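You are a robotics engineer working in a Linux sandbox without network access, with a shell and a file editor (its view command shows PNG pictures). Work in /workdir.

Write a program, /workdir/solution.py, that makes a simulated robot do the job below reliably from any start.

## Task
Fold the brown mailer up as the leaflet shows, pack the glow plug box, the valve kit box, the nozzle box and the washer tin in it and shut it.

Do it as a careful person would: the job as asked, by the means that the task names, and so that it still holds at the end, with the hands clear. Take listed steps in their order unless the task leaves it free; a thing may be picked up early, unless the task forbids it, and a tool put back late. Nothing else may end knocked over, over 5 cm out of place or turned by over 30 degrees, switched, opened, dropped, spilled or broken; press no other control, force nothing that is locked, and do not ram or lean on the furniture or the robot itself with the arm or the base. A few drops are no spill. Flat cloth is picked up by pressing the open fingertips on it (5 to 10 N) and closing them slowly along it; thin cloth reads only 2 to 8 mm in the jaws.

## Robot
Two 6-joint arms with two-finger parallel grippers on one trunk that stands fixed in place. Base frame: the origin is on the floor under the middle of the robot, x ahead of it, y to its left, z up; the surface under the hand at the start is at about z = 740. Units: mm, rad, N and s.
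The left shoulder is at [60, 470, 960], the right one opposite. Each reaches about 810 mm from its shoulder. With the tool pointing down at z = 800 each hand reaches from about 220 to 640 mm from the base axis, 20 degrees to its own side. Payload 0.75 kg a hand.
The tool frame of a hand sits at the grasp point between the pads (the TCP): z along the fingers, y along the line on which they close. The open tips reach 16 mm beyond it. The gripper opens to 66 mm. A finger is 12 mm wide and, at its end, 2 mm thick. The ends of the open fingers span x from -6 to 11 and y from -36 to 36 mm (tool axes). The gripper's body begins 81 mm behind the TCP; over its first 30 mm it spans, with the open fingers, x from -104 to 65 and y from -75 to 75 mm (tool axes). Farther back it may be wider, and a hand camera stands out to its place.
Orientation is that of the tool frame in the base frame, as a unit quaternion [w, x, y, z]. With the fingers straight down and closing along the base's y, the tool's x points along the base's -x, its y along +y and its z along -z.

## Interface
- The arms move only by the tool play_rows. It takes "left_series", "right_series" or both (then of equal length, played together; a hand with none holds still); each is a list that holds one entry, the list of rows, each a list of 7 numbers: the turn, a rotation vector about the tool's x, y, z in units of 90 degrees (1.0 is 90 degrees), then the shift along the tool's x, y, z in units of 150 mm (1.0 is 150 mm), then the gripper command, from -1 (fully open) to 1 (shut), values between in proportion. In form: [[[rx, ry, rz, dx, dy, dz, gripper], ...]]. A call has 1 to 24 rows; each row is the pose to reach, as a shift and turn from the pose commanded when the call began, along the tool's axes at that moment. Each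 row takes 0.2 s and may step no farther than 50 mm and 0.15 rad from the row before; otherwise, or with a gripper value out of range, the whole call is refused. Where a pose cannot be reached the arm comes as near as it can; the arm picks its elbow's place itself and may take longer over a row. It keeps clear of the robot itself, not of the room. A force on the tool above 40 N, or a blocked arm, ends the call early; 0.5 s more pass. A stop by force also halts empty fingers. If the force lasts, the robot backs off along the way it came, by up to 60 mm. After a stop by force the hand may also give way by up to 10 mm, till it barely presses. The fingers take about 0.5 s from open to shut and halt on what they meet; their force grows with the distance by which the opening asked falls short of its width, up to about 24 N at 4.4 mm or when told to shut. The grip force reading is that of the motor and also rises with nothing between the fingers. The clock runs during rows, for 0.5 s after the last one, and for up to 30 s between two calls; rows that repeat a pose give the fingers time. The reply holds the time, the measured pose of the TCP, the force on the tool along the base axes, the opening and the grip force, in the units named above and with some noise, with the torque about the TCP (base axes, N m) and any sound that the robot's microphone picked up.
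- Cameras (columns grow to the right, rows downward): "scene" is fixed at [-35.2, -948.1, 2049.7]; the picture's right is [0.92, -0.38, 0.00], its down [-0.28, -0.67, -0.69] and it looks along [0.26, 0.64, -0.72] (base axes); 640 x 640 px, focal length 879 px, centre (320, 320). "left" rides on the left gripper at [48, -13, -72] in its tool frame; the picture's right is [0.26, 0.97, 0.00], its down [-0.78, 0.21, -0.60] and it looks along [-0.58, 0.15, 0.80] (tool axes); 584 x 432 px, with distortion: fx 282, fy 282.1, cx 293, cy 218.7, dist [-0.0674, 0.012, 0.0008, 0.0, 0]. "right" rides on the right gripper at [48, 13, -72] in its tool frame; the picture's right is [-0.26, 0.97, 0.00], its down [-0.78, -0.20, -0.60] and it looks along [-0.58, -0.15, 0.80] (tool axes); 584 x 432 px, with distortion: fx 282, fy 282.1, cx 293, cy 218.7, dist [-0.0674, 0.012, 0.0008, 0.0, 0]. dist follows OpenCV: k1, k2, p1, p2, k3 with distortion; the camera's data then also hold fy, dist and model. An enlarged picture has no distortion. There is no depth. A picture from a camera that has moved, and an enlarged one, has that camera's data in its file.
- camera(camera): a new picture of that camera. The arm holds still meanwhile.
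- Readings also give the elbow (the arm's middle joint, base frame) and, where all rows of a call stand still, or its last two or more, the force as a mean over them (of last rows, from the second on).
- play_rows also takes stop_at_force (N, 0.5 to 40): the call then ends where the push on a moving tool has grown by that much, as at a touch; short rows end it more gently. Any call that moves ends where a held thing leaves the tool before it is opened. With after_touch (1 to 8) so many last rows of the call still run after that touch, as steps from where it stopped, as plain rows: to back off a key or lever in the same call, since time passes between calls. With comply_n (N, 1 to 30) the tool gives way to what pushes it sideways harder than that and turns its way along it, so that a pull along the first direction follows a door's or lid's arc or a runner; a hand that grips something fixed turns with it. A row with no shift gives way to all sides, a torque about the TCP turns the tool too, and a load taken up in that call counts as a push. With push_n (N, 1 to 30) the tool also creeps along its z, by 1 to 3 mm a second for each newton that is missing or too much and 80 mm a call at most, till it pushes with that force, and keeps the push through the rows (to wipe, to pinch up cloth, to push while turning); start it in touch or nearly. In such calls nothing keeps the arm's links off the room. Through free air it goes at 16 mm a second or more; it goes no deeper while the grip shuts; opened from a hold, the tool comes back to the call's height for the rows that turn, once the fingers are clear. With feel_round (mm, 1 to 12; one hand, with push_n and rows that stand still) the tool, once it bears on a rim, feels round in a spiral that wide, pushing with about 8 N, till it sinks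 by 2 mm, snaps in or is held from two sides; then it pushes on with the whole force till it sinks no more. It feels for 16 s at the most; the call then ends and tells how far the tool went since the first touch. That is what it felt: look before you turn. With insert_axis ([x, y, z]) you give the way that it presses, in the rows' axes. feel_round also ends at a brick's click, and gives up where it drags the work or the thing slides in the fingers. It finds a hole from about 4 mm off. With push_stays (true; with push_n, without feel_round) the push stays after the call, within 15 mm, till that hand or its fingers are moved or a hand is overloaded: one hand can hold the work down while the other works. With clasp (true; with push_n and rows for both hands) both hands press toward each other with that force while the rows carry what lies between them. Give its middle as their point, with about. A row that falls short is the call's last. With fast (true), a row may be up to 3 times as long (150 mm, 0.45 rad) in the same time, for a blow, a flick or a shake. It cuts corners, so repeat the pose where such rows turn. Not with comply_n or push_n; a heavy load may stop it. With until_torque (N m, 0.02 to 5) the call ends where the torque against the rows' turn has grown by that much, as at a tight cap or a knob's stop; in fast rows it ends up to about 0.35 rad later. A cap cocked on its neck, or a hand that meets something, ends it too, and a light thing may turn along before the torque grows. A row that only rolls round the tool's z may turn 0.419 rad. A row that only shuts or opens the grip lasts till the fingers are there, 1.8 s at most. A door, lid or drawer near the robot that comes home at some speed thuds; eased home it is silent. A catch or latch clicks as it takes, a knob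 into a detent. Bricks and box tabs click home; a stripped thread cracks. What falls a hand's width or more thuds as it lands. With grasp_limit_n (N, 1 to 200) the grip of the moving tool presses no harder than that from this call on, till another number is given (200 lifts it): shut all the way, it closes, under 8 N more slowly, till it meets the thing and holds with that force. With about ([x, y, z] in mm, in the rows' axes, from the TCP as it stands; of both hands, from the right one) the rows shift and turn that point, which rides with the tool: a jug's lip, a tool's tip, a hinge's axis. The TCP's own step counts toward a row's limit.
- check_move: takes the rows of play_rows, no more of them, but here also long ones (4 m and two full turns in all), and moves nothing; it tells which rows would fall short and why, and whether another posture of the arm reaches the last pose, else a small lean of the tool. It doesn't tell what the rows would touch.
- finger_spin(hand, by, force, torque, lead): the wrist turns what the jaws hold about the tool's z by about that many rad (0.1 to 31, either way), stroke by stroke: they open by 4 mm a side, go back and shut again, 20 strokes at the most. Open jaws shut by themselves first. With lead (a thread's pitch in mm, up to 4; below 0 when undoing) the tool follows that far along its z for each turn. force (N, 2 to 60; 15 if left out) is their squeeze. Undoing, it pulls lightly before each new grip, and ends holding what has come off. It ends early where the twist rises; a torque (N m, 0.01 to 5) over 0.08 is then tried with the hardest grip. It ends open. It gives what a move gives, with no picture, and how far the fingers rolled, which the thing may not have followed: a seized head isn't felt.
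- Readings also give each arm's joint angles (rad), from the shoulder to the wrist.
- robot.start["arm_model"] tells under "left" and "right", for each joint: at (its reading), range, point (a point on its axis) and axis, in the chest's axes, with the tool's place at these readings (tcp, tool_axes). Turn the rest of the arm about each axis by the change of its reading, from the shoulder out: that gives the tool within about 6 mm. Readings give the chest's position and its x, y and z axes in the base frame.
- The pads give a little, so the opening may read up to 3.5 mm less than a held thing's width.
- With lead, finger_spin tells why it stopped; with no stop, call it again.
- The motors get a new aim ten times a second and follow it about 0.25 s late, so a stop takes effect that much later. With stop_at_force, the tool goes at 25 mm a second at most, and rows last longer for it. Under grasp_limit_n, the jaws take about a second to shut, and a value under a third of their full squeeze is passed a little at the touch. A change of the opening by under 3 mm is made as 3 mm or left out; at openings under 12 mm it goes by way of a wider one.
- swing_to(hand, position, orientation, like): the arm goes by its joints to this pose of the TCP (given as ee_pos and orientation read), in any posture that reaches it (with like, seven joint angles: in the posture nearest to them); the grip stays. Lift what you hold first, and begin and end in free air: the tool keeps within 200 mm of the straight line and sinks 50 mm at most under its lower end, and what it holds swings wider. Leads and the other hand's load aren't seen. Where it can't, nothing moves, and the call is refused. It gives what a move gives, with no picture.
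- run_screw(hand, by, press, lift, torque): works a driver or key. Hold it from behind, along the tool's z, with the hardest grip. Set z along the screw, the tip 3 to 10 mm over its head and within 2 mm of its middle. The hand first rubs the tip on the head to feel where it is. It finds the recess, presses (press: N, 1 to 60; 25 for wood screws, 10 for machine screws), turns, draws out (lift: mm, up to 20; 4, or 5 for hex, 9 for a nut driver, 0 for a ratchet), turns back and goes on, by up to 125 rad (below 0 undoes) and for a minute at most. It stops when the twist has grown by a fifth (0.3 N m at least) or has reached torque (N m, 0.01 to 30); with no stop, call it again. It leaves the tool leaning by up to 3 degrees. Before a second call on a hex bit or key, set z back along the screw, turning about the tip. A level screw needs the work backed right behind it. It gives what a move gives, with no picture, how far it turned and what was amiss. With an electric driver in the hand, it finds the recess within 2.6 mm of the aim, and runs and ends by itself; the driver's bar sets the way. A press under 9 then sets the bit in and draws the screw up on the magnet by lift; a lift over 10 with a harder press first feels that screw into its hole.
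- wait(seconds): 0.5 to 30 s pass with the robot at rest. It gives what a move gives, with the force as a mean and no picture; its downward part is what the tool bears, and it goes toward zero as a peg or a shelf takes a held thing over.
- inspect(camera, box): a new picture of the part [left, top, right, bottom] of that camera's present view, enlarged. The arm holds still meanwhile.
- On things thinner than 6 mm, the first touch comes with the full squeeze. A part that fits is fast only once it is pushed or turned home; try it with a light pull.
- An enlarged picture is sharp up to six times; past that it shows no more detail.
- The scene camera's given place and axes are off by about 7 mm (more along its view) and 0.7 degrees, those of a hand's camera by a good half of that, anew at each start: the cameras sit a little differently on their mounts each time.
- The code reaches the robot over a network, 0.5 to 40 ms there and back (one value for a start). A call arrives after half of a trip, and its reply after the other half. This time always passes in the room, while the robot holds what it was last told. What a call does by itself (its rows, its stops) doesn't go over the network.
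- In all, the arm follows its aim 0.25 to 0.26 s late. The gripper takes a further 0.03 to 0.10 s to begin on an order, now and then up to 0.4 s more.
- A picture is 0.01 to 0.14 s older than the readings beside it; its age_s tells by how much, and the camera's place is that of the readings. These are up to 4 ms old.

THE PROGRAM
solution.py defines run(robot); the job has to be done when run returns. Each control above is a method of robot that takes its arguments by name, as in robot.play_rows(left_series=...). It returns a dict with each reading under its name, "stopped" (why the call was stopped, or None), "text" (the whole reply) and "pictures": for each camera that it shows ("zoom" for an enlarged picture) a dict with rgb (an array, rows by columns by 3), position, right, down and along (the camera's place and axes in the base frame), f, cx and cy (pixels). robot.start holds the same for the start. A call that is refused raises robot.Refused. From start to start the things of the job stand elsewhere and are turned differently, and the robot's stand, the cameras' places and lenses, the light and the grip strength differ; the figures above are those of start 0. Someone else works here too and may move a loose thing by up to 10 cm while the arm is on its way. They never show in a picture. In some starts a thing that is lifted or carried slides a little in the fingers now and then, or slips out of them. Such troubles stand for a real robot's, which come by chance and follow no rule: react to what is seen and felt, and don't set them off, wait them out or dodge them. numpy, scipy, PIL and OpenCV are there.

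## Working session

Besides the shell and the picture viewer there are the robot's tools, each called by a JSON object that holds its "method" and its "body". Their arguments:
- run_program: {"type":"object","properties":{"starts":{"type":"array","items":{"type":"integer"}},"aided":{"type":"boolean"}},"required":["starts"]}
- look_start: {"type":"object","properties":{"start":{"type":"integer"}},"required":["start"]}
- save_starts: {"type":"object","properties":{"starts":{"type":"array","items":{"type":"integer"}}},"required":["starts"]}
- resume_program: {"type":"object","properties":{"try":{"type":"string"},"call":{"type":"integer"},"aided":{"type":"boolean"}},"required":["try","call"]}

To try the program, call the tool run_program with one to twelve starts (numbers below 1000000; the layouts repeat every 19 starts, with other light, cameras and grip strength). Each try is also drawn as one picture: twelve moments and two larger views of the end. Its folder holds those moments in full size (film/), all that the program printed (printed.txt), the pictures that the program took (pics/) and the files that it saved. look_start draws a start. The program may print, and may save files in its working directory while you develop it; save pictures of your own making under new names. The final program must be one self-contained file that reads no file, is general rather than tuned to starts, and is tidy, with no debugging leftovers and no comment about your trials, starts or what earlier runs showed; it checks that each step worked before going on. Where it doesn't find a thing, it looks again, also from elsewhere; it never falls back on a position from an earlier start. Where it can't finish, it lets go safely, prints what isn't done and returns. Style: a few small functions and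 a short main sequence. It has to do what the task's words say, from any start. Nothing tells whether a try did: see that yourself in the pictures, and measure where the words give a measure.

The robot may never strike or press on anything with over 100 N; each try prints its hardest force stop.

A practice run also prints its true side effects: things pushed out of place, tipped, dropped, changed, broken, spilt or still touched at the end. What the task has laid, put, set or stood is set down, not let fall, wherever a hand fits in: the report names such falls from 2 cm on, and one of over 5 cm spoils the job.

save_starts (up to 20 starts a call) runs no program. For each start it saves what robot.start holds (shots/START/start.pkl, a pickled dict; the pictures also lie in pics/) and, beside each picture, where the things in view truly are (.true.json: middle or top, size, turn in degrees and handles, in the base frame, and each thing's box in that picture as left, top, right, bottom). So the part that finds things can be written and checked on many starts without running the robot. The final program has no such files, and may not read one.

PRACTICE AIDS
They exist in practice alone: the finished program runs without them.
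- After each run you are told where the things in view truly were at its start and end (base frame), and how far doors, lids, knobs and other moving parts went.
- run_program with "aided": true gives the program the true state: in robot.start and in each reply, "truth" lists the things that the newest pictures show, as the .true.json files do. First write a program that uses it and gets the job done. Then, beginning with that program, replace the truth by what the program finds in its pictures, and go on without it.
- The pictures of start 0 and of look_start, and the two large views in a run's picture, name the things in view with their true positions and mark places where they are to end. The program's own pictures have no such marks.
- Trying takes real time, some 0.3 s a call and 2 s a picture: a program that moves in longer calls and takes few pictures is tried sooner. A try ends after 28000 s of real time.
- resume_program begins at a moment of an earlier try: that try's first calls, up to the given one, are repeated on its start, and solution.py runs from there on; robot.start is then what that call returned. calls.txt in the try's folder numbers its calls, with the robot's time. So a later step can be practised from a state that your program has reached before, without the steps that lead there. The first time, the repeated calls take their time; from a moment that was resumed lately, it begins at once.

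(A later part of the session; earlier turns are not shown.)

View /workdir/pics/m.png

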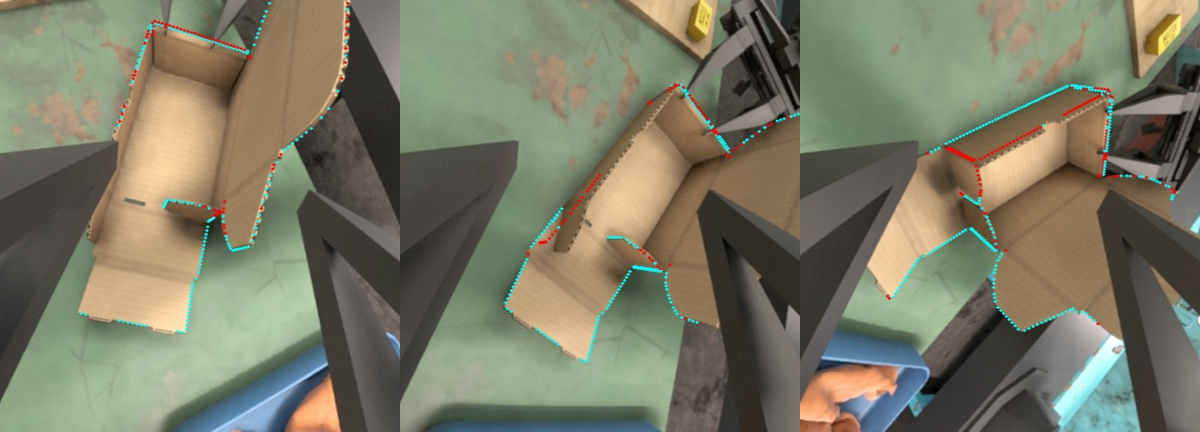

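```bash
cd /workdir/dev; wc -l *.py *.sh; cat base.py; cat mk.sh; cat fk.sh; cat lg.sh; cat l3.sh
```

```text
    24 a2.py
    27 a3.py
    24 a4.py
    29 a5.py
    27 a6.py
   187 base.py
   112 dbg.py
    36 e1.py
    20 e10.py
    21 e11.py
    39 e12.py
    29 e2.py
    20 e3.py
    20 e4.py
    17 e5.py
    24 e6.py
    27 e7.py
    25 e8.py
    31 e9.py
    56 fake.py
   294 fold.py
   150 job.py
    26 kin0.py
    88 lib0.py
     9 m1.py
    11 m10.py
    10 m11.py
     3 m12.py
     4 m13.py
     4 m14.py
    20 m2.py
     9 m3.py
    12 m4.py
    14 m5.py
     4 m6.py
     8 m7.py
    11 m8.py
    12 m9.py
    15 maps.py
    18 maps2.py
    17 mont.py
    18 off.py
   225 old_fold.py
     7 ov.py
    30 pack.py
   129 plan.py
    28 reh.py
   277 see.py
     4 t1.py
    19 t2.py
    18 t3.py
    30 t4.py
     6 t5.py
    30 t6.py
    12 t7.py
     3 t8.py
    12 t9.py
    67 vis0.py
     2 fk.sh
     2 l2.sh
     2 l3.sh
     2 lg.sh
     6 mk.sh
  2463 total
import re
from contextlib import suppress
from itertools import product

import cv2
import numpy as np
from scipy import ndimage
from scipy.optimize import least_squares
from scipy.spatial.distance import cdist
from scipy.spatial.transform import Rotation, Slerp

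TABLE = 740.0
TIP = np.array([3.0, 0.0, 15.5])
UP = np.array([0.0, 0.0, 1.0])
FINGER = np.array([[x, y, z] for z, xs, ys in ((0, (-6, 6), (0, 2.5)), (-70, (-28, 28), (0, 26))) for x in xs for y in ys], float)
DOWN = np.diag([-1.0, 1.0, -1.0])
GIVE = np.array([10.0, 3.35, 3.0, 15.0, 12.0, 70.0]) * 1e-3


class Failed(Exception):
    """A step that could not be done."""


def vec(*a):
    return np.array(a, float)


def turn(v):
    return Rotation.from_rotvec(v).as_matrix()


def rotvec(R):
    return Rotation.from_matrix(R).as_rotvec()


def Rz(deg):
    c, s = np.cos(np.radians(deg)), np.sin(np.radians(deg))
    return np.array([[c, -s, 0], [s, c, 0], [0, 0, 1]])


def Rx(deg):
    return Rz(deg)[[2, 0, 1]][:, [2, 0, 1]]


def Ry(deg):
    return Rz(deg)[[1, 2, 0]][:, [1, 2, 0]]


def cross(a, b):
    return a[..., [1, 2, 0]] * b[..., [2, 0, 1]] - a[..., [2, 0, 1]] * b[..., [1, 2, 0]]


class Arm:
    """One arm. Poses are those of the point between the fingertips, corrected by the joints' zero errors."""

    def __init__(self, name, start):
        model, six = start["arm_model"][name], [0, 1, 3, 4, 5, 6]
        chest = vec(*start["chest position"])
        self.name, self.side = name, 1 if name == "left" else -1
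        self.q0, self.limits = np.array(model["at"])[six], np.array(model["range"])[six]
        self.points, axes = np.array(model["point"])[six] + chest, np.array(model["axis"], float)[six]
        self.axes = axes / np.linalg.norm(axes, axis=1)[:, None]
        self.R0 = Rotation.from_matrix(np.array(model["tool_axes"]).T).as_matrix()
        self.p0 = np.array(model["tcp"]) + chest + self.R0 @ TIP
        self.zero, self.offset, self.lean, self.load = np.zeros(6), np.zeros(3), np.zeros(6), np.zeros(3)
        tip, _, _, (_, shoulder, elbow, _, wrist, _) = self.chain(np.zeros(6))
        upper = elbow - shoulder
        self.wrist, self.links = tip - wrist, (np.linalg.norm(upper), np.linalg.norm(wrist - elbow), np.arctan2(upper[0], upper[2]))
        self.read(start)
        self.resync()
        view = View(start["pictures"][name])
        self.mount = self.lens = (self.R0.T @ (view.p - self.p0), self.R0.T @ view.R)

    def read(self, reply):
        R = Rotation.from_quat(np.roll(reply[self.name + "_orientation"], -1)).as_matrix()
        self.reply, self.tcp, self.opening = reply, (vec(*reply[self.name + "_ee_pos"]), R), reply[self.name + "_opening"]
        self.raw = self.solve(self.tcp[0] + R @ TIP + self.offset, R, np.delete(reply[self.name + "_joint angles"], 2))[0]

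    def resync(self):
        self.cmd, self.aim, self.load, self.gap, self.halted = self.tcp, self.q, np.zeros(3), self.opening, True

    @property
    def q(self):
        return self.raw + self.zero

    @property
    def pose(self):
        return self.chain(self.q)[:2]

    def chain(self, q):
        """Tip position, tool axes, joint axes and joint points."""
        R, t, axes, points = np.eye(3), np.zeros(3), [], []
        for E, axis, point in zip(turn(self.axes * (q - self.q0)[:, None]), self.axes, self.points):
            axes.append(R @ axis)
            points.append(R @ point + t)
            t, R = t + R @ (point - E @ point), R @ E
        return R @ self.p0 + t + self.offset, R @ self.R0, np.array(axes), np.array(points) + self.offset

    def eye(self, q):
        """Place and axes of the hand's camera."""
        p, R = self.chain(q)[:2]
        return p + R @ self.lens[0], R @ self.lens[1]

    def solve(self, p, R, q=None):
        """Joint angles for a pose or for many, with the wrist bent as in q, and the least room (rad) that they leave."""
        (x, y, z), (upper, fore, crook) = (p - R @ self.wrist - self.points[1] - self.offset).T, self.links
        bend, s = (x * x + y * y + z * z - upper ** 2 - fore ** 2) / (2 * upper * fore), 1 if q is None or q[4] >= 0 else -1
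        bearing, elbow = np.arctan2(y, x), np.arccos(np.clip(bend, -1, 1))
        rise = np.arctan2(np.hypot(x, y), z) - np.arctan2(fore * np.sin(elbow), upper + fore * np.cos(elbow))
        M = (turn(np.multiply.outer(-rise - elbow, (0, 1, 0))) @ turn(np.multiply.outer(-bearing, UP)) @ R).T
        q = vec(-self.side * bearing, rise - crook, elbow + crook, -self.side * np.arctan2(s * M[2, 1], s * M[2, 0]),
                s * np.arccos(np.clip(M[2, 2], -1, 1)), -self.side * np.arctan2(s * M[1, 2], -s * M[0, 2])).T
        return q, np.minimum(np.minimum(q - self.limits[:, 0], self.limits[:, 1] - q).min(-1), elbow - 0.2 + np.minimum(0, 1 - bend))

    def order(self, q, load):
        """The TCP pose to command so that the sagging, sticking joints end at q and press with load."""
        p, R, axes, points = self.chain(q)
        weight = lambda at, kg: -9.81e-3 * kg * cross(axes, at - points)[:, 2]
        torque = (weight((points[1] + points[2]) / 2, 0.8) * vec(0, 1, 0, 0, 0, 0)
                  + weight((points[2] + points[4]) / 2, 0.75) * vec(0, 1, 1, 0, 0, 0)
                  + weight(p - R @ vec(13, 0, 130), 0.9) - cross(axes, p - points) @ load / 1000)
        sag = GIVE * torque + vec(0, -0.0037, 0, 0, -0.001, 0)
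        friction = vec(4.6, 3 + 1.25 * abs(torque[1]), 7.6, 2, 2, 5) * 1e-3
        p, R = self.chain(q - self.zero - sag + friction * self.lean)[:2]
        return p - R @ TIP - self.offset, R


class Rig:
    """Both arms and the calls that move them."""

    def __init__(self, robot):
        self.robot, self.heard = robot, ""
        self.left, self.right = self.arms = [Arm(name, robot.start) for name in ("left", "right")]

    def take(self, reply):
        for arm in self.arms:
            arm.read(reply)
        self.heard += reply["text"]
        return reply

    def trace(self, arm, ways, step, q=None):
        """Joint angles, opening and load for each row along waypoints (position, axes, opening, load)."""
        q = arm.aim if q is None else q
        (p, R), gap, load, rows = arm.chain(q)[:2], arm.gap, arm.load, []
        for way in ways:
            p1, R1, gap1, load1 = [b if a is None else a for a, b in zip((*way, *[None] * 4), (p, R, gap, load))]
            d = rotvec(R.T @ R1)
            n = int(max(1, np.ceil(np.linalg.norm(p1 - p) / step), np.ceil(np.linalg.norm(d) / min(0.11, step / 90)),
                        np.ceil(np.linalg.norm(load1 - load) / 8)))
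            for f in np.arange(1, n + 1) / n:
                before, (q, room) = q, arm.solve(p + (p1 - p) * f, R @ turn(d * f), q)
                if room < 0.03 or np.abs(q - before).max() > 0.8:
                    raise Failed(f"the {arm.name} hand cannot reach {np.round(p1)}")
                rows.append((q, gap + (gap1 - gap) * f, load + (load1 - load) * f))
            p, R, gap, load = p1, R1, gap1, load1
        return rows

    def play(self, arm, rows, **options):
        """Runs rows of joint angles, opening and load."""
        while rows:
            (p0, R0), out = arm.cmd, []
            rows = [(arm.aim, arm.gap, arm.load)] * arm.halted + rows
            for q, arm.gap, arm.load in rows[:24]:
                arm.lean, arm.aim, arm.halted = np.clip(arm.lean + (q - arm.aim) / 0.002, -1, 1), q, False
                p, R = arm.cmd = arm.order(q, arm.load)
                out.append(np.r_[rotvec(R0.T @ R) / (np.pi / 2), R0.T @ (p - p0) / 150, np.clip(1 - arm.gap / 33, -1, 1)].tolist())
            reply = self.take(self.robot.play_rows(**{arm.name + "_series": [out]}, **options))
            let_slip = re.search(r"row (\d+).*left the tool", reply["stopped"] or "")
            if reply["stopped"] or "out of reach" in reply["text"]:
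                arm.resync()
                if not let_slip:
                    raise Failed(f"the {arm.name} hand was stopped ({reply['stopped'] or 'out of reach'})")
            rows = rows[max(1, int(let_slip[1]) - 1) if let_slip else 24:]

    def move(self, arm, *ways, step=30, rest=0, **options):
        rows = self.trace(arm, ways, step)
        self.play(arm, rows + rows[-1:] * rest, **options)

    def swing(self, arm, p, R, like=None):
        """Goes by the joints to a pose in free air."""
        q, room = arm.solve(p, R, like)
        if room < 0.03:
            raise Failed(f"the {arm.name} hand cannot reach {np.round(p)}")
        arm.lean, arm.aim, arm.load = np.sign(q - arm.q), q, np.zeros(3)
        p, R = arm.cmd = arm.order(q, arm.load)
        self.take(self.robot.swing_to(hand=arm.name, position=p.tolist(), like=np.insert(q, 2, 0).tolist(),
                                      orientation=np.roll(Rotation.from_matrix(R).as_quat(), 1).tolist()))
#!/bin/bash
# mk.sh main.py [run mark]
cd /workdir/dev; cat base.py see.py job.py plan.py $(ls fold.py pack.py 2>/dev/null) dbg.py $1 > /workdir/solution.py
if [ -n "$2" ]; then d=$(ls -d /workdir/runs/$2* | head -1); python3 -c "
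import json; s=json.load(open('$d/mark_$3.json')); open('/workdir/solution.py','a').write('\nSTATE = %r\n'%s); print('$(basename $d)', s['n'])"; fi
python3 -m py_compile /workdir/solution.py; rm -rf /workdir/__pycache__
#!/bin/bash
cd /workdir/dev; python3 fake.py ${1:-0}; sed -E 's/ +/ /g; s/\[ /[/g' /tmp/fk/log.txt | grep -Ev "^(\{|look|go|cal)" | cut -c1-${2:-260}
#!/bin/bash
d=$(ls -d /workdir/runs/${1:-}* | tail -1); sed -E 's/ +/ /g; s/\[ /[/g; s/\.0([ ,)])/\1/g; s/\. / /g' $d/log.txt | cut -c1-${2:-150}
#!/bin/bash
/workdir/dev/lg.sh "$1" ${2:-130} | grep -v -E '^(thread|go|choose| why)' | paste -sd'|' | sed 's/| #[0-9]*/;/g; s/ None|/\n/g' | sed -E "s,tips \[[^]]*\] ,,g; s, T \[[^]]*\] op [0-9. ]*,,g"
```

```bash
cd /workdir/dev; cat see.py
```

```text
def panels():
    """The blank's panels: parent, a point on the crease, the way from the crease to the far edge, and the outline."""
    def both(half):
        return half + [(x, -y) for x, y in half[::-1]]

    found = {"base": (None, (0, 0), (1, 0), both([(-54, 93), (54, 93)])),
             "front": ("base", (-54, 0), (-1, 0), both([(-112, 11), (-112, 91), (-54, 91)])),
             "back": ("base", (54, 0), (1, 0), both([(54, 91), (112, 91)])),
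             "lid": ("back", (112, 0), (1, 0), both([(112, 83), (217, 83)])),
             "flap": ("lid", (217, 0), (1, 0), both([(217, 78), (250, 78), (263, 73), (268.5, 60)]))}
    ear = [(57, 90), (57, 141.5), (94, 141.5), (108, 116), (109.5, 90)]
    for s, side in ((1, "L"), (-1, "R")):
        for name, parent, x, y, outline in (
                ("front ear", "front", -83, 90, [(-x, y) for x, y in ear]), ("back ear", "back", 83, 90, ear),
                ("wing", "lid", 175, 82, [(113, 82), (121, 101), (132, 113), (145, 124), (158, 132), (193, 132), (209.5, 82)]),
                ("outer", "base", 0, 93, [(-55.5, 93), (-55.5, 151), (55.5, 151), (55.5, 93)]),
                ("top", "outer" + side, 0, 151, [(-55.5, 151), (-52, 158), (52, 158), (55.5, 151)]),
                ("inner", "top" + side, 0, 158, [(-51.5, 158), (-49, 216.5), (49, 216.5), (51.5, 158)])):
            found[name + side] = (parent, (x, s * y), (0, s), [(x, s * y) for x, y in outline])
    return {name: (parent, vec(*at, 1.5), vec(*way, 0), cv2.convexHull(np.array(outline, "f4"))[:, 0].astype(float))
            for name, (parent, at, way, outline) in found.items()}


def rims(step=4):
    """Points along every panel's outline, with the outward direction and the panel's number."""
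    rows = []
    for k, (_, _, _, outline) in enumerate(PANELS.values()):
        for a, b in zip(outline, np.roll(outline, -1, 0)):
            length = np.linalg.norm(b - a)
            t, n = (b - a) / length, max(1, int((length - 3) / step))
            rows += [(*(a + t * (1.5 + f * (length - 3))), 1.5, t[1], -t[0], 0, k) for f in (np.arange(n) + 0.5) / n]
    rows = np.array(rows)
    x, y = np.abs(rows[:, :2]).T
    rows = rows[~((rows[:, 0] < -111) & (y < 13) | (y > 216) & (x > 15) & (x < 41))]
    return rows[:, :3], rows[:, 3:6], rows[:, 6].astype(int)


PANELS = panels()
NAMES = list(PANELS)
RIM, RIM_OUT, RIM_PANEL = rims()


def width(name):
    """How far a panel reaches from its crease."""
    _, at, way, outline = PANELS[name]
    return ((outline - at[:2]) @ way[:2]).max()


class Mailer:
    """The place and axes of the mailer's base and the angle of each crease."""

    def __init__(self, p, R, angles=None):
        self.p, self.R, self.angles = p, R, dict(angles or dict.fromkeys(NAMES, 0.0))

    @property
    def bearing(self):
        return np.degrees(np.arctan2(self.R[1, 0], self.R[0, 0]))

    def at(self, x, y, z=0.0):
        return self.p + self.R @ vec(x, y, z)

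    def bent(self, changes):
        """The mailer with other angles at some creases, and shifted or turned by the changes dx, dy and turn."""
        angles = {**self.angles, **changes}
        return Mailer(self.p + vec(angles.pop("dx", 0), angles.pop("dy", 0), 0), Rz(angles.pop("turn", 0)) @ self.R, angles)

    def frames(self):
        """For each panel the turn and shift that take it from the flat blank into the room."""
        found = {"base": (self.R, self.at(0, 0))}
        folds = turn([cross(way, UP) * np.radians(self.angles[name]) for name, (_, _, way, _) in PANELS.items()])
        for E, (name, (parent, crease, _, _)) in zip(folds[1:], list(PANELS.items())[1:]):
            R, t = found[parent]
            found[name] = (R @ E, t + R @ (crease - E @ crease))
        return np.array([f[0] for f in found.values()]), np.array([f[1] for f in found.values()])

    def frame(self, name):
        """A panel's point on its crease and its axes: away from the crease, along it, and out of the inner face."""
        parent, at, way, _ = PANELS[name]
        R, t = (a[NAMES.index(name)] for a in self.frames())
        return R @ at + t, R @ np.c_[way, cross(UP, way), UP]

    def rim(self, eye):
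        """The outline points on the faces turned to the eye, their outward directions and the faces' normals."""
        R, t = (a[RIM_PANEL] for a in self.frames())
        P, normal = np.einsum("nij,nj->ni", R, RIM) + t, R[:, :, 2]
        normal = normal * np.sign(((eye - P) * normal).sum(1))[:, None]
        return P + 1.5 * normal, np.einsum("nij,nj->ni", R, RIM_OUT), normal

    def meets(self, eye, P):
        """How far along the lines of sight through P the first panel lies (1 is at P)."""
        first = np.full(len(P), np.inf)
        for R, t, (_, _, _, outline) in zip(*self.frames(), PANELS.values()):
            e, d = (eye - t) @ R, (P - eye) @ R
            f = (1.5 + 1.5 * np.sign(e[2]) - e[2]) / (d[:, 2] + 1e-9)
            hit, side = (e + f[:, None] * d)[:, None, :2] - outline, np.roll(outline, -1, 0) - outline
            inside = (side[:, 0] * hit[..., 1] - side[:, 1] * hit[..., 0] > 0).all(1) & (f > 0)
            first = np.where(inside, np.minimum(first, f), first)
        return first


class View:
    """A picture and the place it was taken from."""

    def __init__(self, picture, pose=None):
        self.picture = picture
        axes = Rotation.from_matrix(np.c_[picture["right"], picture["down"], picture["along"]]).as_matrix()
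        self.p, self.R = pose or (vec(*picture["position"]), axes)
        self.rgb = cv2.GaussianBlur(picture["rgb"].astype("f4"), (0, 0), 0.7) + 8
        self.red = np.clip(np.log(self.rgb[..., 0] / self.rgb[..., 1]), -0.2, 0.25)
        glare = np.clip((self.rgb[..., 0] - 245) / 12, 0, 1) * np.clip((255 - self.rgb[..., 2]) / 25, 0, 1)
        self.red = np.where(glare > 0, np.maximum(self.red, 0.2 * glare), self.red).astype("f4")
        self.free = np.ones(self.red.shape, "f4")

    def project(self, P, pose=None):
        p, R = pose or (self.p, self.R)
        c, C = self.picture, (P - p) @ R
        x, y = C[..., 0] / np.maximum(C[..., 2], 1), C[..., 1] / np.maximum(C[..., 2], 1)
        k1, k2, p1, p2, k3 = c.get("dist", np.zeros(5))
        r = np.minimum(x * x + y * y, 3)
        f = 1 + r * (k1 + r * (k2 + r * k3))
        x, y = x * f + 2 * p1 * x * y + p2 * (r + 2 * x * x), y * f + p1 * (r + 2 * y * y) + 2 * p2 * x * y
        return np.stack([c["cx"] + c["f"] * x - 0.5, c["cy"] + c.get("fy", c["f"]) * y - 0.5], -1)

    def hide_fingers(self, p, R, opening):
        for s in (1, -1):
            corners = p + (FINGER * vec(1, s, 1) + vec(0, s * opening / 2, 0)) @ R.T
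            hull = cv2.convexHull(self.project(corners).clip(-3000, 3000).astype("i4"))
            cv2.fillConvexPoly(self.free, hull, 0)
        self.free = cv2.erode(self.free, np.ones((17, 17)))

    def chart(self, middle, half, cell, z=TABLE):
        """The pixels that show a square of the level plane z; rows run along x and columns along y."""
        g = np.arange(-half, half, cell)
        return self.project(np.stack(np.broadcast_arrays(middle[0] + g[:, None], middle[1] + g, z), -1))


def sample(image, uv):
    uv = np.asarray(uv, "f4").reshape(len(uv), -1, 2)
    return cv2.remap(image, uv[..., 0], uv[..., 1], cv2.INTER_LINEAR)


def largest(mask):
    labels = ndimage.label(mask)[0]
    return labels == 1 + np.bincount(labels.ravel(), minlength=2)[1:].argmax()


def visible(view, mailer, among=slice(None)):
    """Which outline points can be seen, and which of them stand against something else than card."""
    P, out, normal = (a[among] for a in mailer.rim(view.p))
    ray = (P - view.p) / np.linalg.norm(P - view.p, axis=1)[:, None]
    slant = -(ray * normal).sum(1)
    seen = (sample(view.free, view.project(P))[:, 0] > 0.99) & (mailer.meets(view.p, P) > 0.985) & (slant > 0.15)
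    behind = mailer.meets(view.p, P + out * (4 / np.maximum(slant, 0.4))[:, None])
    return seen & (behind > 1.04), np.isinf(behind)


def edges(view, mailer, reach, panels=range(len(NAMES))):
    """Searches across the outline for the picture's edge: its pixels, their normals and how clear it is."""
    index = np.flatnonzero(np.isin(RIM_PANEL, panels))
    seen, clear = visible(view, mailer, index)
    index, clear = (a[seen & (clear | (reach <= 4))] for a in (index, clear))
    P, out, normal = (a[index] for a in mailer.rim(view.p))
    if len(index) < 5:
        return index, P[:, :2], P[:, :2], np.zeros(len(index))
    uv = view.project(P)
    t = view.project(P + cross(out, normal)) - uv
    n = t[:, ::-1] * (1, -1) / np.linalg.norm(t, axis=1)[:, None]
    n *= np.sign((n * (view.project(P + out) - uv)).sum(1))[:, None]
    s = np.arange(-reach - 3.5, reach + 3.6, 0.5)
    line = uv[:, None] + s[:, None] * n[:, None]
    rgb, red, free, s = sample(view.rgb, line), sample(view.red, line), sample(view.free, line), s[7:-7]
    a, b = rgb[:, 5:-9], rgb[:, 9:-5]
    step = np.linalg.norm(a - b, axis=2) / (np.linalg.norm(rgb[:, 2:-12] + rgb[:, 12:-2], axis=2) + 100) * 2
    gate = np.where(clear[:, None], np.clip((red[:, :-14] - red[:, 14:]) / 0.2, 0, 1), 0.6)
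    score = step * gate * free[:, :-14] * free[:, 14:] * (1 - 0.3 * (s / reach) ** 2)
    i, k = np.arange(len(index)), score.argmax(1).clip(1, len(s) - 2)
    bend = np.minimum(step[i, k - 1] - 2 * step[i, k] + step[i, k + 1], -1e-6)
    shift = s[k] + np.clip(0.25 * (step[i, k - 1] - step[i, k + 1]) / bend, -0.3, 0.3)
    return index, uv + shift[:, None] * n, n, np.clip(score[i, k] / 0.06 - 0.6, 0, 1)


def settle(misses, x, weight, noise):
    """A robust Gauss-Newton step on parameters of unit spread; gives them and the misses that remain."""
    e = misses(x)
    J = np.stack([(misses(x + d) - e) / 1e-3 for d in np.eye(len(x)) * 1e-3], 1)
    for _ in range(4):
        w = weight / (1 + (e / noise) ** 2) ** 2 / (2 * noise) ** 2
        d = -np.linalg.solve(J.T @ (J * w[:, None]) + np.eye(len(x)), J.T @ (w * e) + x)
        x, e = x + d, e + J @ d
    return x, e


def fit(view, first, doubts, reaches, spread=(20, 20, 1.5, 0.005, 0.005, 0.1)):
    """Moves the mailer and the creases named in doubts (degrees) till the outline lies on the picture's edges."""
    spread = np.r_[spread, list(doubts.values())]
    x = np.zeros(len(spread))

    def model(x):
        x = x * spread
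        angles = {**first.angles, **{name: first.angles[name] + d for name, d in zip(doubts, x[6:])}}
        return Mailer(first.p + x[:3], turn(x[3:6]) @ first.R, angles)

    for reach in reaches:
        index, uv, n, weight = edges(view, model(x), reach)
        x, e = settle(lambda x: ((view.project(model(x).rim(view.p)[0][index]) - uv) * n).sum(1), x, weight, max(reach / 4, 0.6))
    view.matched = (index, (weight > 0.3) & (np.abs(e) < 1.5))
    return model(x), view.matched[1].sum() / max(len(index), 30)


def fit_lens(arm, pictures):
    """Finds how the camera truly sits on the hand from the outline of the open fingers."""
    view, spread = View({**pictures[0], "rgb": np.max([p["rgb"] for p in pictures], 0)}), np.repeat([3.5, 0.005], 3)
    lines = (((-5, 0, 0), (10, 0, 0), 0.15, 0.85), ((5, 2.4, 0), (0.21, 0.4, -1), 2, 30), ((-5, 0, 0), (-0.35, 0.09, -1), 2, 30))
    P, along = np.array([[(vec(*p) + vec(0, arm.opening / 2, 0) + k * vec(*d)) * (1, s, 1), vec(*d) * (1, s, 1)]
                         for s in (1, -1) for p, d, a, b in lines for k in np.linspace(a, b, 9)]).transpose(1, 0, 2)
    x, lens = np.zeros(6), lambda x: (arm.mount[0] + x[:3] * spread[:3], turn(x[3:] * spread[3:]) @ arm.mount[1])
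    for reach in (40, 25, 15, 8, 4, 3, 2):
        uv = view.project(P, lens(x))
        n = (view.project(P + along / 10, lens(x)) - uv)[:, ::-1] * (1, -1)
        n *= (np.sign((n * (uv - uv.reshape(2, -1, 2).mean(1).repeat(27, 0))).sum(1)) / np.linalg.norm(n, axis=1))[:, None]
        s = np.arange(-reach - 1, reach + 1.1, 0.25)
        light = sample(view.rgb.max(2), uv[:, None] + s[:, None] * n[:, None])
        rise = light[:, 8:] - light[:, :-8]
        uv = uv + s[4:-4][rise.argmax(1), None] * n
        x, e = settle(lambda x: ((view.project(P, lens(x)) - uv) * n).sum(1), x, rise.max(1) > 15, max(reach / 4, 0.4))
    if (np.abs(e) < 1).mean() < 0.7:
        raise Failed(f"the {arm.name} fingers were not found in the picture")
    arm.lens = lens(x)


def search(view, mailer, middle, half, turns):
    """Where the mailer's flat parts match the red-to-green steps of the table's plane best."""
    uv = view.chart(middle, half + 300, 4, TABLE + 3)
    chart, known = sample(view.red, uv), sample(view.free, uv)
    chart = cv2.GaussianBlur((np.where(np.abs(chart) > 0.249, 0.1, chart) * known).astype("f4"), (0, 0), 1.2)
    level, sky, best = Mailer(np.zeros(3), np.eye(3), mailer.angles), vec(0, 0, 1e5), (-np.inf,)
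    P, out, _ = level.rim(sky)
    lone = np.isinf(level.meets(sky, P + 7 * out)) & (P[:, 2] < 6)
    for angle in turns:
        pattern = np.zeros((151, 151), "f4")
        for sign in (1, -1):
            np.add.at(pattern, tuple(np.round(((P - sign * 7 * out)[lone] @ Rz(angle).T)[:, :2] / 4 + 75).astype(int).T), sign)
        match = cv2.matchTemplate(chart, pattern, cv2.TM_CCORR)
        i, j = np.unravel_index(match.argmax(), match.shape)
        best = max(best, (match[i, j], middle[0] - half + 4 * i, middle[1] - half + 4 * j, angle))
    return Mailer(vec(*best[1:3], TABLE), Rz(best[3]), mailer.angles)


def locate(view, mailer, half, turns):
    """The place nearby at which the outline of the mailer, folded as it is, has red within and green without."""
    seen, clear = visible(view, mailer)
    (P, out, _), red = (a[seen & clear][::2] for a in mailer.rim(view.p)), cv2.GaussianBlur(view.red, (0, 0), 2)
    shifts, best = np.array(list(product(*[np.arange(-half, half + 1, 6)] * 2, [0]))), (-np.inf, 0, 0)
    for angle in turns:
        within, without = (view.project((P + d * out - mailer.p) @ Rz(angle).T + mailer.p + shifts[:, None]) for d in (-5, 5))
        score = ((sample(red, within) - sample(red, without)) * sample(view.free, within) * sample(view.free, without)).sum(1)
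        best = max(best, (score.max(), score.argmax(), angle))
    return Mailer(mailer.p + shifts[best[1]], Rz(best[2]) @ mailer.R, mailer.angles)


def borne_by(name):
    """The numbers of the panels that turn with a crease."""
    return [NAMES.index(name)] + [k for child, panel in PANELS.items() if panel[0] == name for k in borne_by(child)]


def gauge(view, mailer, name):
    """The angle of a crease at which its panels' outline lies best on the picture's edges."""
    def score(angle):
        bent = mailer.bent({name: angle})
        index, uv, n, weight = edges(view, bent, 4, borne_by(name))
        miss = ((view.project(bent.rim(view.p)[0][index]) - uv) * n).sum(1)
        return (weight[1:] * (np.abs(np.diff(miss)) < 0.7) * (np.abs(miss[1:]) < 3.3) - 0.35).sum() - abs(angle - mailer.angles[name]) / 40

    angles = np.arange(0, min(130, mailer.angles[name] + 40), 3.0); SCAN[:] = [score(a) for a in angles]
    return angles[np.argmax(SCAN)]
```

```bash
cd /workdir/dev; cat job.py; cat plan.py
```

```text
def hand(lean=0.0, toward=0.0, spin=0.0):
    """Tool axes: the body leans toward a bearing and, unleaned, the camera's side faces the bearing spin."""
    return turn(Rz(toward) @ vec(0, np.radians(lean), 0)) @ Rz(spin + 180) @ DOWN


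class Job(Rig):
    """The robot with what it knows of the mailer."""

    def __init__(self, robot):
        super().__init__(robot)
        self.mailer, self.arm, self.locked = None, self.left, []

    def picture(self, arm):
        view = View(self.robot.camera(camera=arm.name)["pictures"][arm.name])
        R = view.R @ arm.mount[1].T
        arm.raw = arm.solve(view.p - R @ arm.mount[0] + arm.offset, R, arm.raw)[0]
        view.p, view.R = arm.eye(arm.q)
        view.hide_fingers(*arm.pose, arm.opening)
        return view

    def station(self, arm, target, R, distance):
        """The tip's place from which the camera has the target a little above the middle of its picture."""
        return target - R @ (arm.mount[0] + distance * arm.mount[1] @ vec(0, -0.17, 0.985))


def park(job, arm):
    job.swing(arm, vec(300, arm.side * 440, 1020), hand(0, 0, 180))


def find_mailer(job):
    for arm in job.arms:
        park(job, arm)
    for _ in range(3):
        view = View(job.robot.camera(camera="scene")["pictures"]["scene"])
        rough = search(view, Mailer(None, None), (420, 100), 400, np.arange(-180, 180, 4.0))
        mailer, quality = fit(view, rough, {}, (8, 5, 3, 2), (30, 30, 0.1, 0.012, 0.012, 0.1))
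        if quality > 0.45:
            job.mailer = Mailer(mailer.p, Rz(mailer.bearing))
            return
    raise Failed("the flat mailer was not found")


def solve_zeros(arm, sights, first):
    """Fits the joints' zero errors and the mailer's place to the sights."""
    def model(x):
        return Mailer(first.p + vec(*x[6:8], 0) * 50, Rz(x[8] * 10) @ first.R, first.angles)

    def misses(x):
        mailer, out = model(x), [x]
        for raw, p, R in sights:
            p1, R1 = arm.eye(raw + x[:6] * 0.05)
            out += [(p1 + R1 @ p - mailer.at(50, 0)) / 0.8, rotvec(R1 @ R @ mailer.R.T) / 0.004]
        return np.concatenate(out)

    x = least_squares(misses, np.zeros(9), loss="soft_l1", f_scale=2).x
    arm.zero = x[:6] * 0.05
    return model(x), np.abs(misses(x)[9:]).max()


def outlooks(job, arm, count):
    """Joint angles from which the hand's camera sees the blank, as unlike each other as they can be."""
    found, target = [], job.mailer.at(50, 0)
    for lean, toward, spin, distance in product((0, 20, 38), range(0, 360, 45), range(0, 360, 20), (290, 380)):
        R = hand(lean, toward, spin)
        p = job.station(arm, target, R, distance)
        (q, room), body = arm.solve(p, R), p + BODY @ R.T
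        if room > 0.15 and q[4] > 0.3 and p[2] > TABLE + 125 and 230 < body[:, 0].min() and body[:, 0].max() < target[0] + 170:
            found.append((q, distance))
    chosen = []
    while found and len(chosen) < count:
        chosen.append(max(found, key=lambda f: min([np.linalg.norm(f[0] - q) for q in chosen or [arm.q]]) / f[1])[0])
    return sorted(chosen, key=lambda q: q[5])


def calibrate(job, arm):
    """Learns the arm's errors from pictures of the flat blank taken in several postures."""
    sights, views = [], []
    for q in outlooks(job, arm, 7):
        job.swing(arm, *arm.chain(q)[:2], q)
        view = job.picture(arm)
        views.append((view, arm.raw))
        rough = search(view, job.mailer, job.mailer.p, 140, job.mailer.bearing + np.arange(-12, 13, 1.5))
        for reaches in ((24, 16, 10, 6, 4, 3, 2), (40, 30, 24, 16, 10, 6, 4, 3, 2)):
            seen, quality = fit(view, rough, {}, reaches, (20, 20, 15, 0.06, 0.06, 0.06))
            overlay(view, seen, '%03d' % job.robot.n)
            if quality > QMIN[0]:
                sights.append((arm.raw, view.R.T @ (seen.at(50, 0) - view.p), view.R.T @ seen.R))
                if len(sights) > 2:
                    fit_lens(arm, [v.picture for v, _ in views])
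                job.mailer, worst = solve_zeros(arm, sights, job.mailer)
                log('cal', round(quality, 2), job.mailer.p, round(job.mailer.bearing, 1), round(worst, 1), arm.zero*1000)
                break
        else: log('miss', round(quality, 2))
    arm.aim = arm.q
    park(job, arm)
    for view, raw in views:
        view.p, view.R = arm.eye(raw + arm.zero)
    return [view for view, _ in views]


class Bench:
    """A map of the table round the flat blank: its near edge, how far each spot is from other things, and how high these may be."""

    def __init__(self, views, mailer):
        self.corner, seen, green, wood = mailer.p[:2] - 500, 1e-3, 0, 0
        for view in views:
            uv, middle = view.chart(mailer.p, 500, 4), view.chart(mailer.p, 50, 4)
            card = np.median(sample(view.rgb, middle)[sample(view.free, middle) > 0.99], 0)
            (r, g, b), free = np.log(sample(view.rgb, uv) / card + 1e-3).transpose(2, 0, 1), sample(view.free, uv) > 0.99
            seen = seen + free
            green = green + (free & (np.abs(g - r - 0.45) < 0.2) & (np.abs(b - g) < 0.15) & (g > -1.2))
            wood = wood + (free & (np.abs(g - r) < 0.12) & (np.abs(b - g) < 0.13) & (np.abs(g + 0.3) < 0.45))
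        blank, green = np.zeros(seen.shape, "u1"), ndimage.binary_opening(green / seen > 0.5)
        for _, _, _, outline in PANELS.values():
            cv2.fillConvexPoly(blank, np.round([(mailer.at(*p)[:2] - self.corner)[::-1] / 4 for p in outline]).astype("i4"), 1)
        near = ndimage.distance_transform_edt(1 - blank)
        bare = largest(ndimage.binary_fill_holes(ndimage.binary_closing(green | (blank > 0), iterations=3)))
        spots = np.argwhere(bare & green) * 4 + self.corner
        self.inward = min((Rz(a)[:2, 0] for a in np.arange(-40, 40, 0.5)), key=lambda n: np.ptp(np.percentile(spots @ n, [0.3, 4])))
        self.edge = np.percentile(spots @ self.inward, 0.3)
        things = ~bare & (self.support(np.indices(bare.shape).transpose(1, 2, 0) * 4 + self.corner) > 8)
        self.clear = 4 * (ndimage.distance_transform_edt(~things) - ndimage.distance_transform_edt(things))
        self.board = largest(ndimage.binary_opening(things & (wood / seen > 0.5) & (near < 40), iterations=2))
        self.height = np.where(ndimage.distance_transform_edt(~self.board) < 25, np.clip(-1.5 * self.clear, 12, 34), np.clip(25 - 1.3 * self.clear, 42, 110))

    def support(self, P):
        """How far in from the table's near edge points lie."""
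        return P[..., :2] @ self.inward - self.edge

    def read(self, grid, P):
        i = np.round((P[..., :2] - self.corner) / 4).astype(int).clip(0, len(grid) - 1)
        return grid[i[..., 0], i[..., 1]]

    def headroom(self, P):
        """How far points lie from the table, the things on it and the robot's stand."""
        z = P[..., 2] - TABLE
        return np.min([z, np.maximum(P[..., 0] - 190, z - 92), np.maximum(self.read(self.clear, P), z - self.read(self.height, P))], 0)


def get_ready(job):
    """Finds the blank, learns both arms' errors and maps the table."""
    find_mailer(job)
    views, place = calibrate(job, job.right), job.mailer.p
    more = calibrate(job, job.left)
    job.right.offset = job.mailer.p - place
    for view in views:
        view.p = view.p + job.right.offset
    job.bench = Bench(views + more, job.mailer)


def dots(outline, step=8):
    """Points spread over a panel and along its outline."""
    grid = product(*[np.arange(a + step / 2, b, step) for a, b in zip(outline.min(0), outline.max(0))])
    rim = [p for a, b in zip(outline, np.roll(outline, -1, 0)) for p in np.linspace(a, b, int(np.linalg.norm(b - a) / step) + 1, endpoint=False)]
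    return np.array([(*p, 1.5) for p in rim + [p for p in grid if cv2.pointPolygonTest(outline.astype("f4"), p, True) > 3]])


DOTS = [dots(panel[3]) for panel in PANELS.values()]
BLOCKS = np.array([[(-22, 17), (-75, 75), (-115, -88)], [(17, 61), (-25, 25), (-108, -87)],
                   [(-40, 25), (-30, 30), (-265, -113)], [(-115, -40), (-24, 24), (-153, -112)]], "f4")
BODY = np.array([p for block in BLOCKS for p in product(*[np.linspace(a, b, int((b - a) / 60) + 2) for a, b in block])])
HANDS = np.array([hand(lean, toward, spin) for lean in (0, 14, 28, 40, 50, 62, 75) for toward in range(0, 360 if lean else 1, 20 if lean > 20 else 45)
                  for spin in range(0, 360, 15)])


def jaws(gap):
    """The corners of the fingers."""
    return np.array([(x, s * (y + gap / 2), z) for z, xs, ys in ((0, (-5, 5), (0, 2.4)), (-62, (-28, 20), (5, 27))) for x in xs for y in ys for s in (1, -1)])


def placed(points, p, R):
    return np.asarray(p)[..., None, :] + points @ np.swapaxes(R, -1, -2)


def cloud(mailer, names):
    """Points on those parts of the named panels that stand above the table."""
    P = np.vstack([D @ R.T + t for name, D, R, t in zip(NAMES, DOTS, *mailer.frames()) if name in names] + [UP * 9999])
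    return P[P[:, 2] > TABLE + 8]


def seen_from(p, R, P):
    """The x, y and z of points in the tool's axes, for one pose or for many."""
    return [R[..., k].astype("f4") @ P.T.astype("f4") - (R[..., k] * p).sum(-1, keepdims=True).astype("f4") for k in range(3)]


def off_body(p, R, P):
    """How near the points come to the hand's body."""
    x, y, z = seen_from(p, R, P)
    return np.min([np.maximum(np.maximum(abs(x - m[0]) - h[0], abs(y - m[1]) - h[1]), abs(z - m[2]) - h[2]).min(-1)
                   for m, h in zip(BLOCKS.mean(2), np.ptp(BLOCKS, axis=2) / 2)], 0)


def off_fingers(p, R, gap, P):
    """How near the points come to the fingers."""
    far = np.linalg.norm(P - np.reshape(p, (-1, 3)).mean(0), axis=1) - np.ptp(np.reshape(p, (-1, 3)), axis=0).max()
    x, y, z = seen_from(p, R, P[far <= max(110, far.min())])
    f = (z / -62).clip(0, 1)
    return np.maximum(np.maximum(abs(x + 4 * f) - 5 - 19 * f, abs(abs(y) - gap / 2 - 1.2 - 14.8 * f) - 1.2 - 9.8 * f), abs(z + 44) - 44).min(-1)


def crowding(job, arm, p, R, gap, mailer, touched=(), berth=5):
    """A cost for each pose that grows as the hand nears the room's things, the other hand and panels it is not to touch."""
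    other, wide = job.right if arm is job.left else job.left, max(16, berth)
    rival = placed(np.vstack([BODY, jaws(other.opening)]), *other.pose)
    clear = [(job.bench.headroom(placed(BODY, p, R)).min(-1) - 4) / 18,
             job.bench.headroom(placed(jaws(gap), p, R)).min(-1) / berth + 1.2 * (berth < 6),
             np.minimum(off_body(p, R, rival), off_fingers(p, R, gap, rival)) / 25 - 0.5,
             off_body(p, R, cloud(mailer, NAMES)[::2]) / wide - 0.4,
             off_fingers(p, R, gap, cloud(mailer, set(NAMES) - set(touched))) / berth - 0.3]
    CLEAR[:] = clear
    return 4 * (1 - np.min(clear, 0).clip(-1, 1)) ** 2


def strain(q, room):
    """A cost that grows as the arm nears the limits of its joints or a straight wrist."""
    bend = q[..., 4]
    return np.max([0.2 * (bend < 0), 1 - room / 0.5, 1 - abs(bend) / 0.7, 99 * ((room < 0.08) | (abs(bend) < 0.2))], 0)


def choose(job, arm, build, options, touched=()):
    """The option that suits the arm best, with the joint angles it begins at. Each option begins with its own cost."""
    best = (6, None, None)
    for (own, *option), bend in product(sorted(options), (1, -1)):
        if own >= best[0]:
            break
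        ways, mailers = build(*option)
        solved = [arm.solve(p, R, np.full(6, bend)) for p, R, *_ in ways]
        cost = own + max(strain(*s) for s in solved) + 9 * (np.abs(np.diff([q for q, _ in solved], axis=0)) > 1.3).any()
        if cost < best[0] and (cost := cost + max(crowding(job, arm, *w[:3], m, touched) for w, m in zip(ways, mailers))) < best[0]:
            best = (cost, option, solved[0][0])
    log('choose', round(best[0], 2), best[1])
    if best[0] > 4: explain(job, arm, build, ([best[1]] if best[1] else []) + [o[1:] for o in sorted(options)[:2]], touched)
    if best[1] is None:
        raise Failed(f"the {arm.name} hand has no way to get there")
    return best[1:]


def thread(job, arm, stages, touched=()):
    """Picks one of HANDS for each stage (positions, own costs, opening, mailer), so that the arm passes easily through them all."""
    total, before, picks = np.zeros(1), None, []
    for p, own, gap, mailer in stages:
        q, room = map(np.concatenate, zip(*[arm.solve(p, HANDS, np.full(6, bend)) for bend in (1, -1)]))
        cost = np.tile(own, 2) + strain(q, room)
        index = np.flatnonzero(cost < cost.min() + 6)
        q, cost, index = q[index], cost[index], index % len(HANDS)
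        once, again = np.unique(index, return_inverse=True)
        cost += crowding(job, arm, p[once], HANDS[once], gap, mailer, touched)[again]
        step = np.zeros((len(q), 1)) if before is None else cdist(q, before, "sqeuclidean")
        step = total + 1.5 * step + 4 * step ** 2
        picks.append((index, step.argmin(1), q, cost))
        total, before = cost + step.min(1), q
    k, chosen = total.argmin(), []
    for index, back, q, cost in picks[::-1]:
        chosen.insert(0, (HANDS[index[k]], q[k], cost[k]))
        k = back[k]
    log('thread', round(total.min(), 2), [(round(float(c[2]), 1), *leaning(job, c[0])) for c in chosen])
    return total.min() / len(stages), [c[0] for c in chosen], chosen[0][1]


def go(job, arm, q):
    """Takes the hand to joint angles above the work, by the lowest clear way."""
    def leg(a, b, step):
        n = int(max(np.abs(b - a)[:5] @ vec(500, 500, 400, 200, 240), np.abs(b - a).sum() * 200) / step) + 1
        return [a + (b - a) * k / n for k in range(1, n + 1)]

    def path(lift, step):
        return leg(arm.aim, arm.aim - lift, step / 2) + leg(arm.aim - lift, q - lift, step) + leg(q - lift, q, step / 2)

    def crowded(lift):
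        p, R = map(np.array, zip(*[arm.chain(a)[:2] for a in path(lift, 40)]))
        return crowding(job, arm, p, R, 66, job.mailer, (), 25).sum() + lift[1]

    mark(job, str(job.robot.n), True)
    lift = min((vec(0, a, -a * b, 0, 0, 0) for a, b in ((0, 0), (0.12, 0), (0.25, 0), (0.4, 0), (0.3, 0.5), (0.55, 0.5))), key=crowded)
    log('go', lift[1:3], round(crowded(lift), 1), len(path(lift, 70)))
    rows = [(a, arm.gap if k < 2 else 66, np.zeros(3)) for k, a in enumerate(path(lift, 70) + [q] * 2)]
    job.play(arm, rows, fast=True)
```

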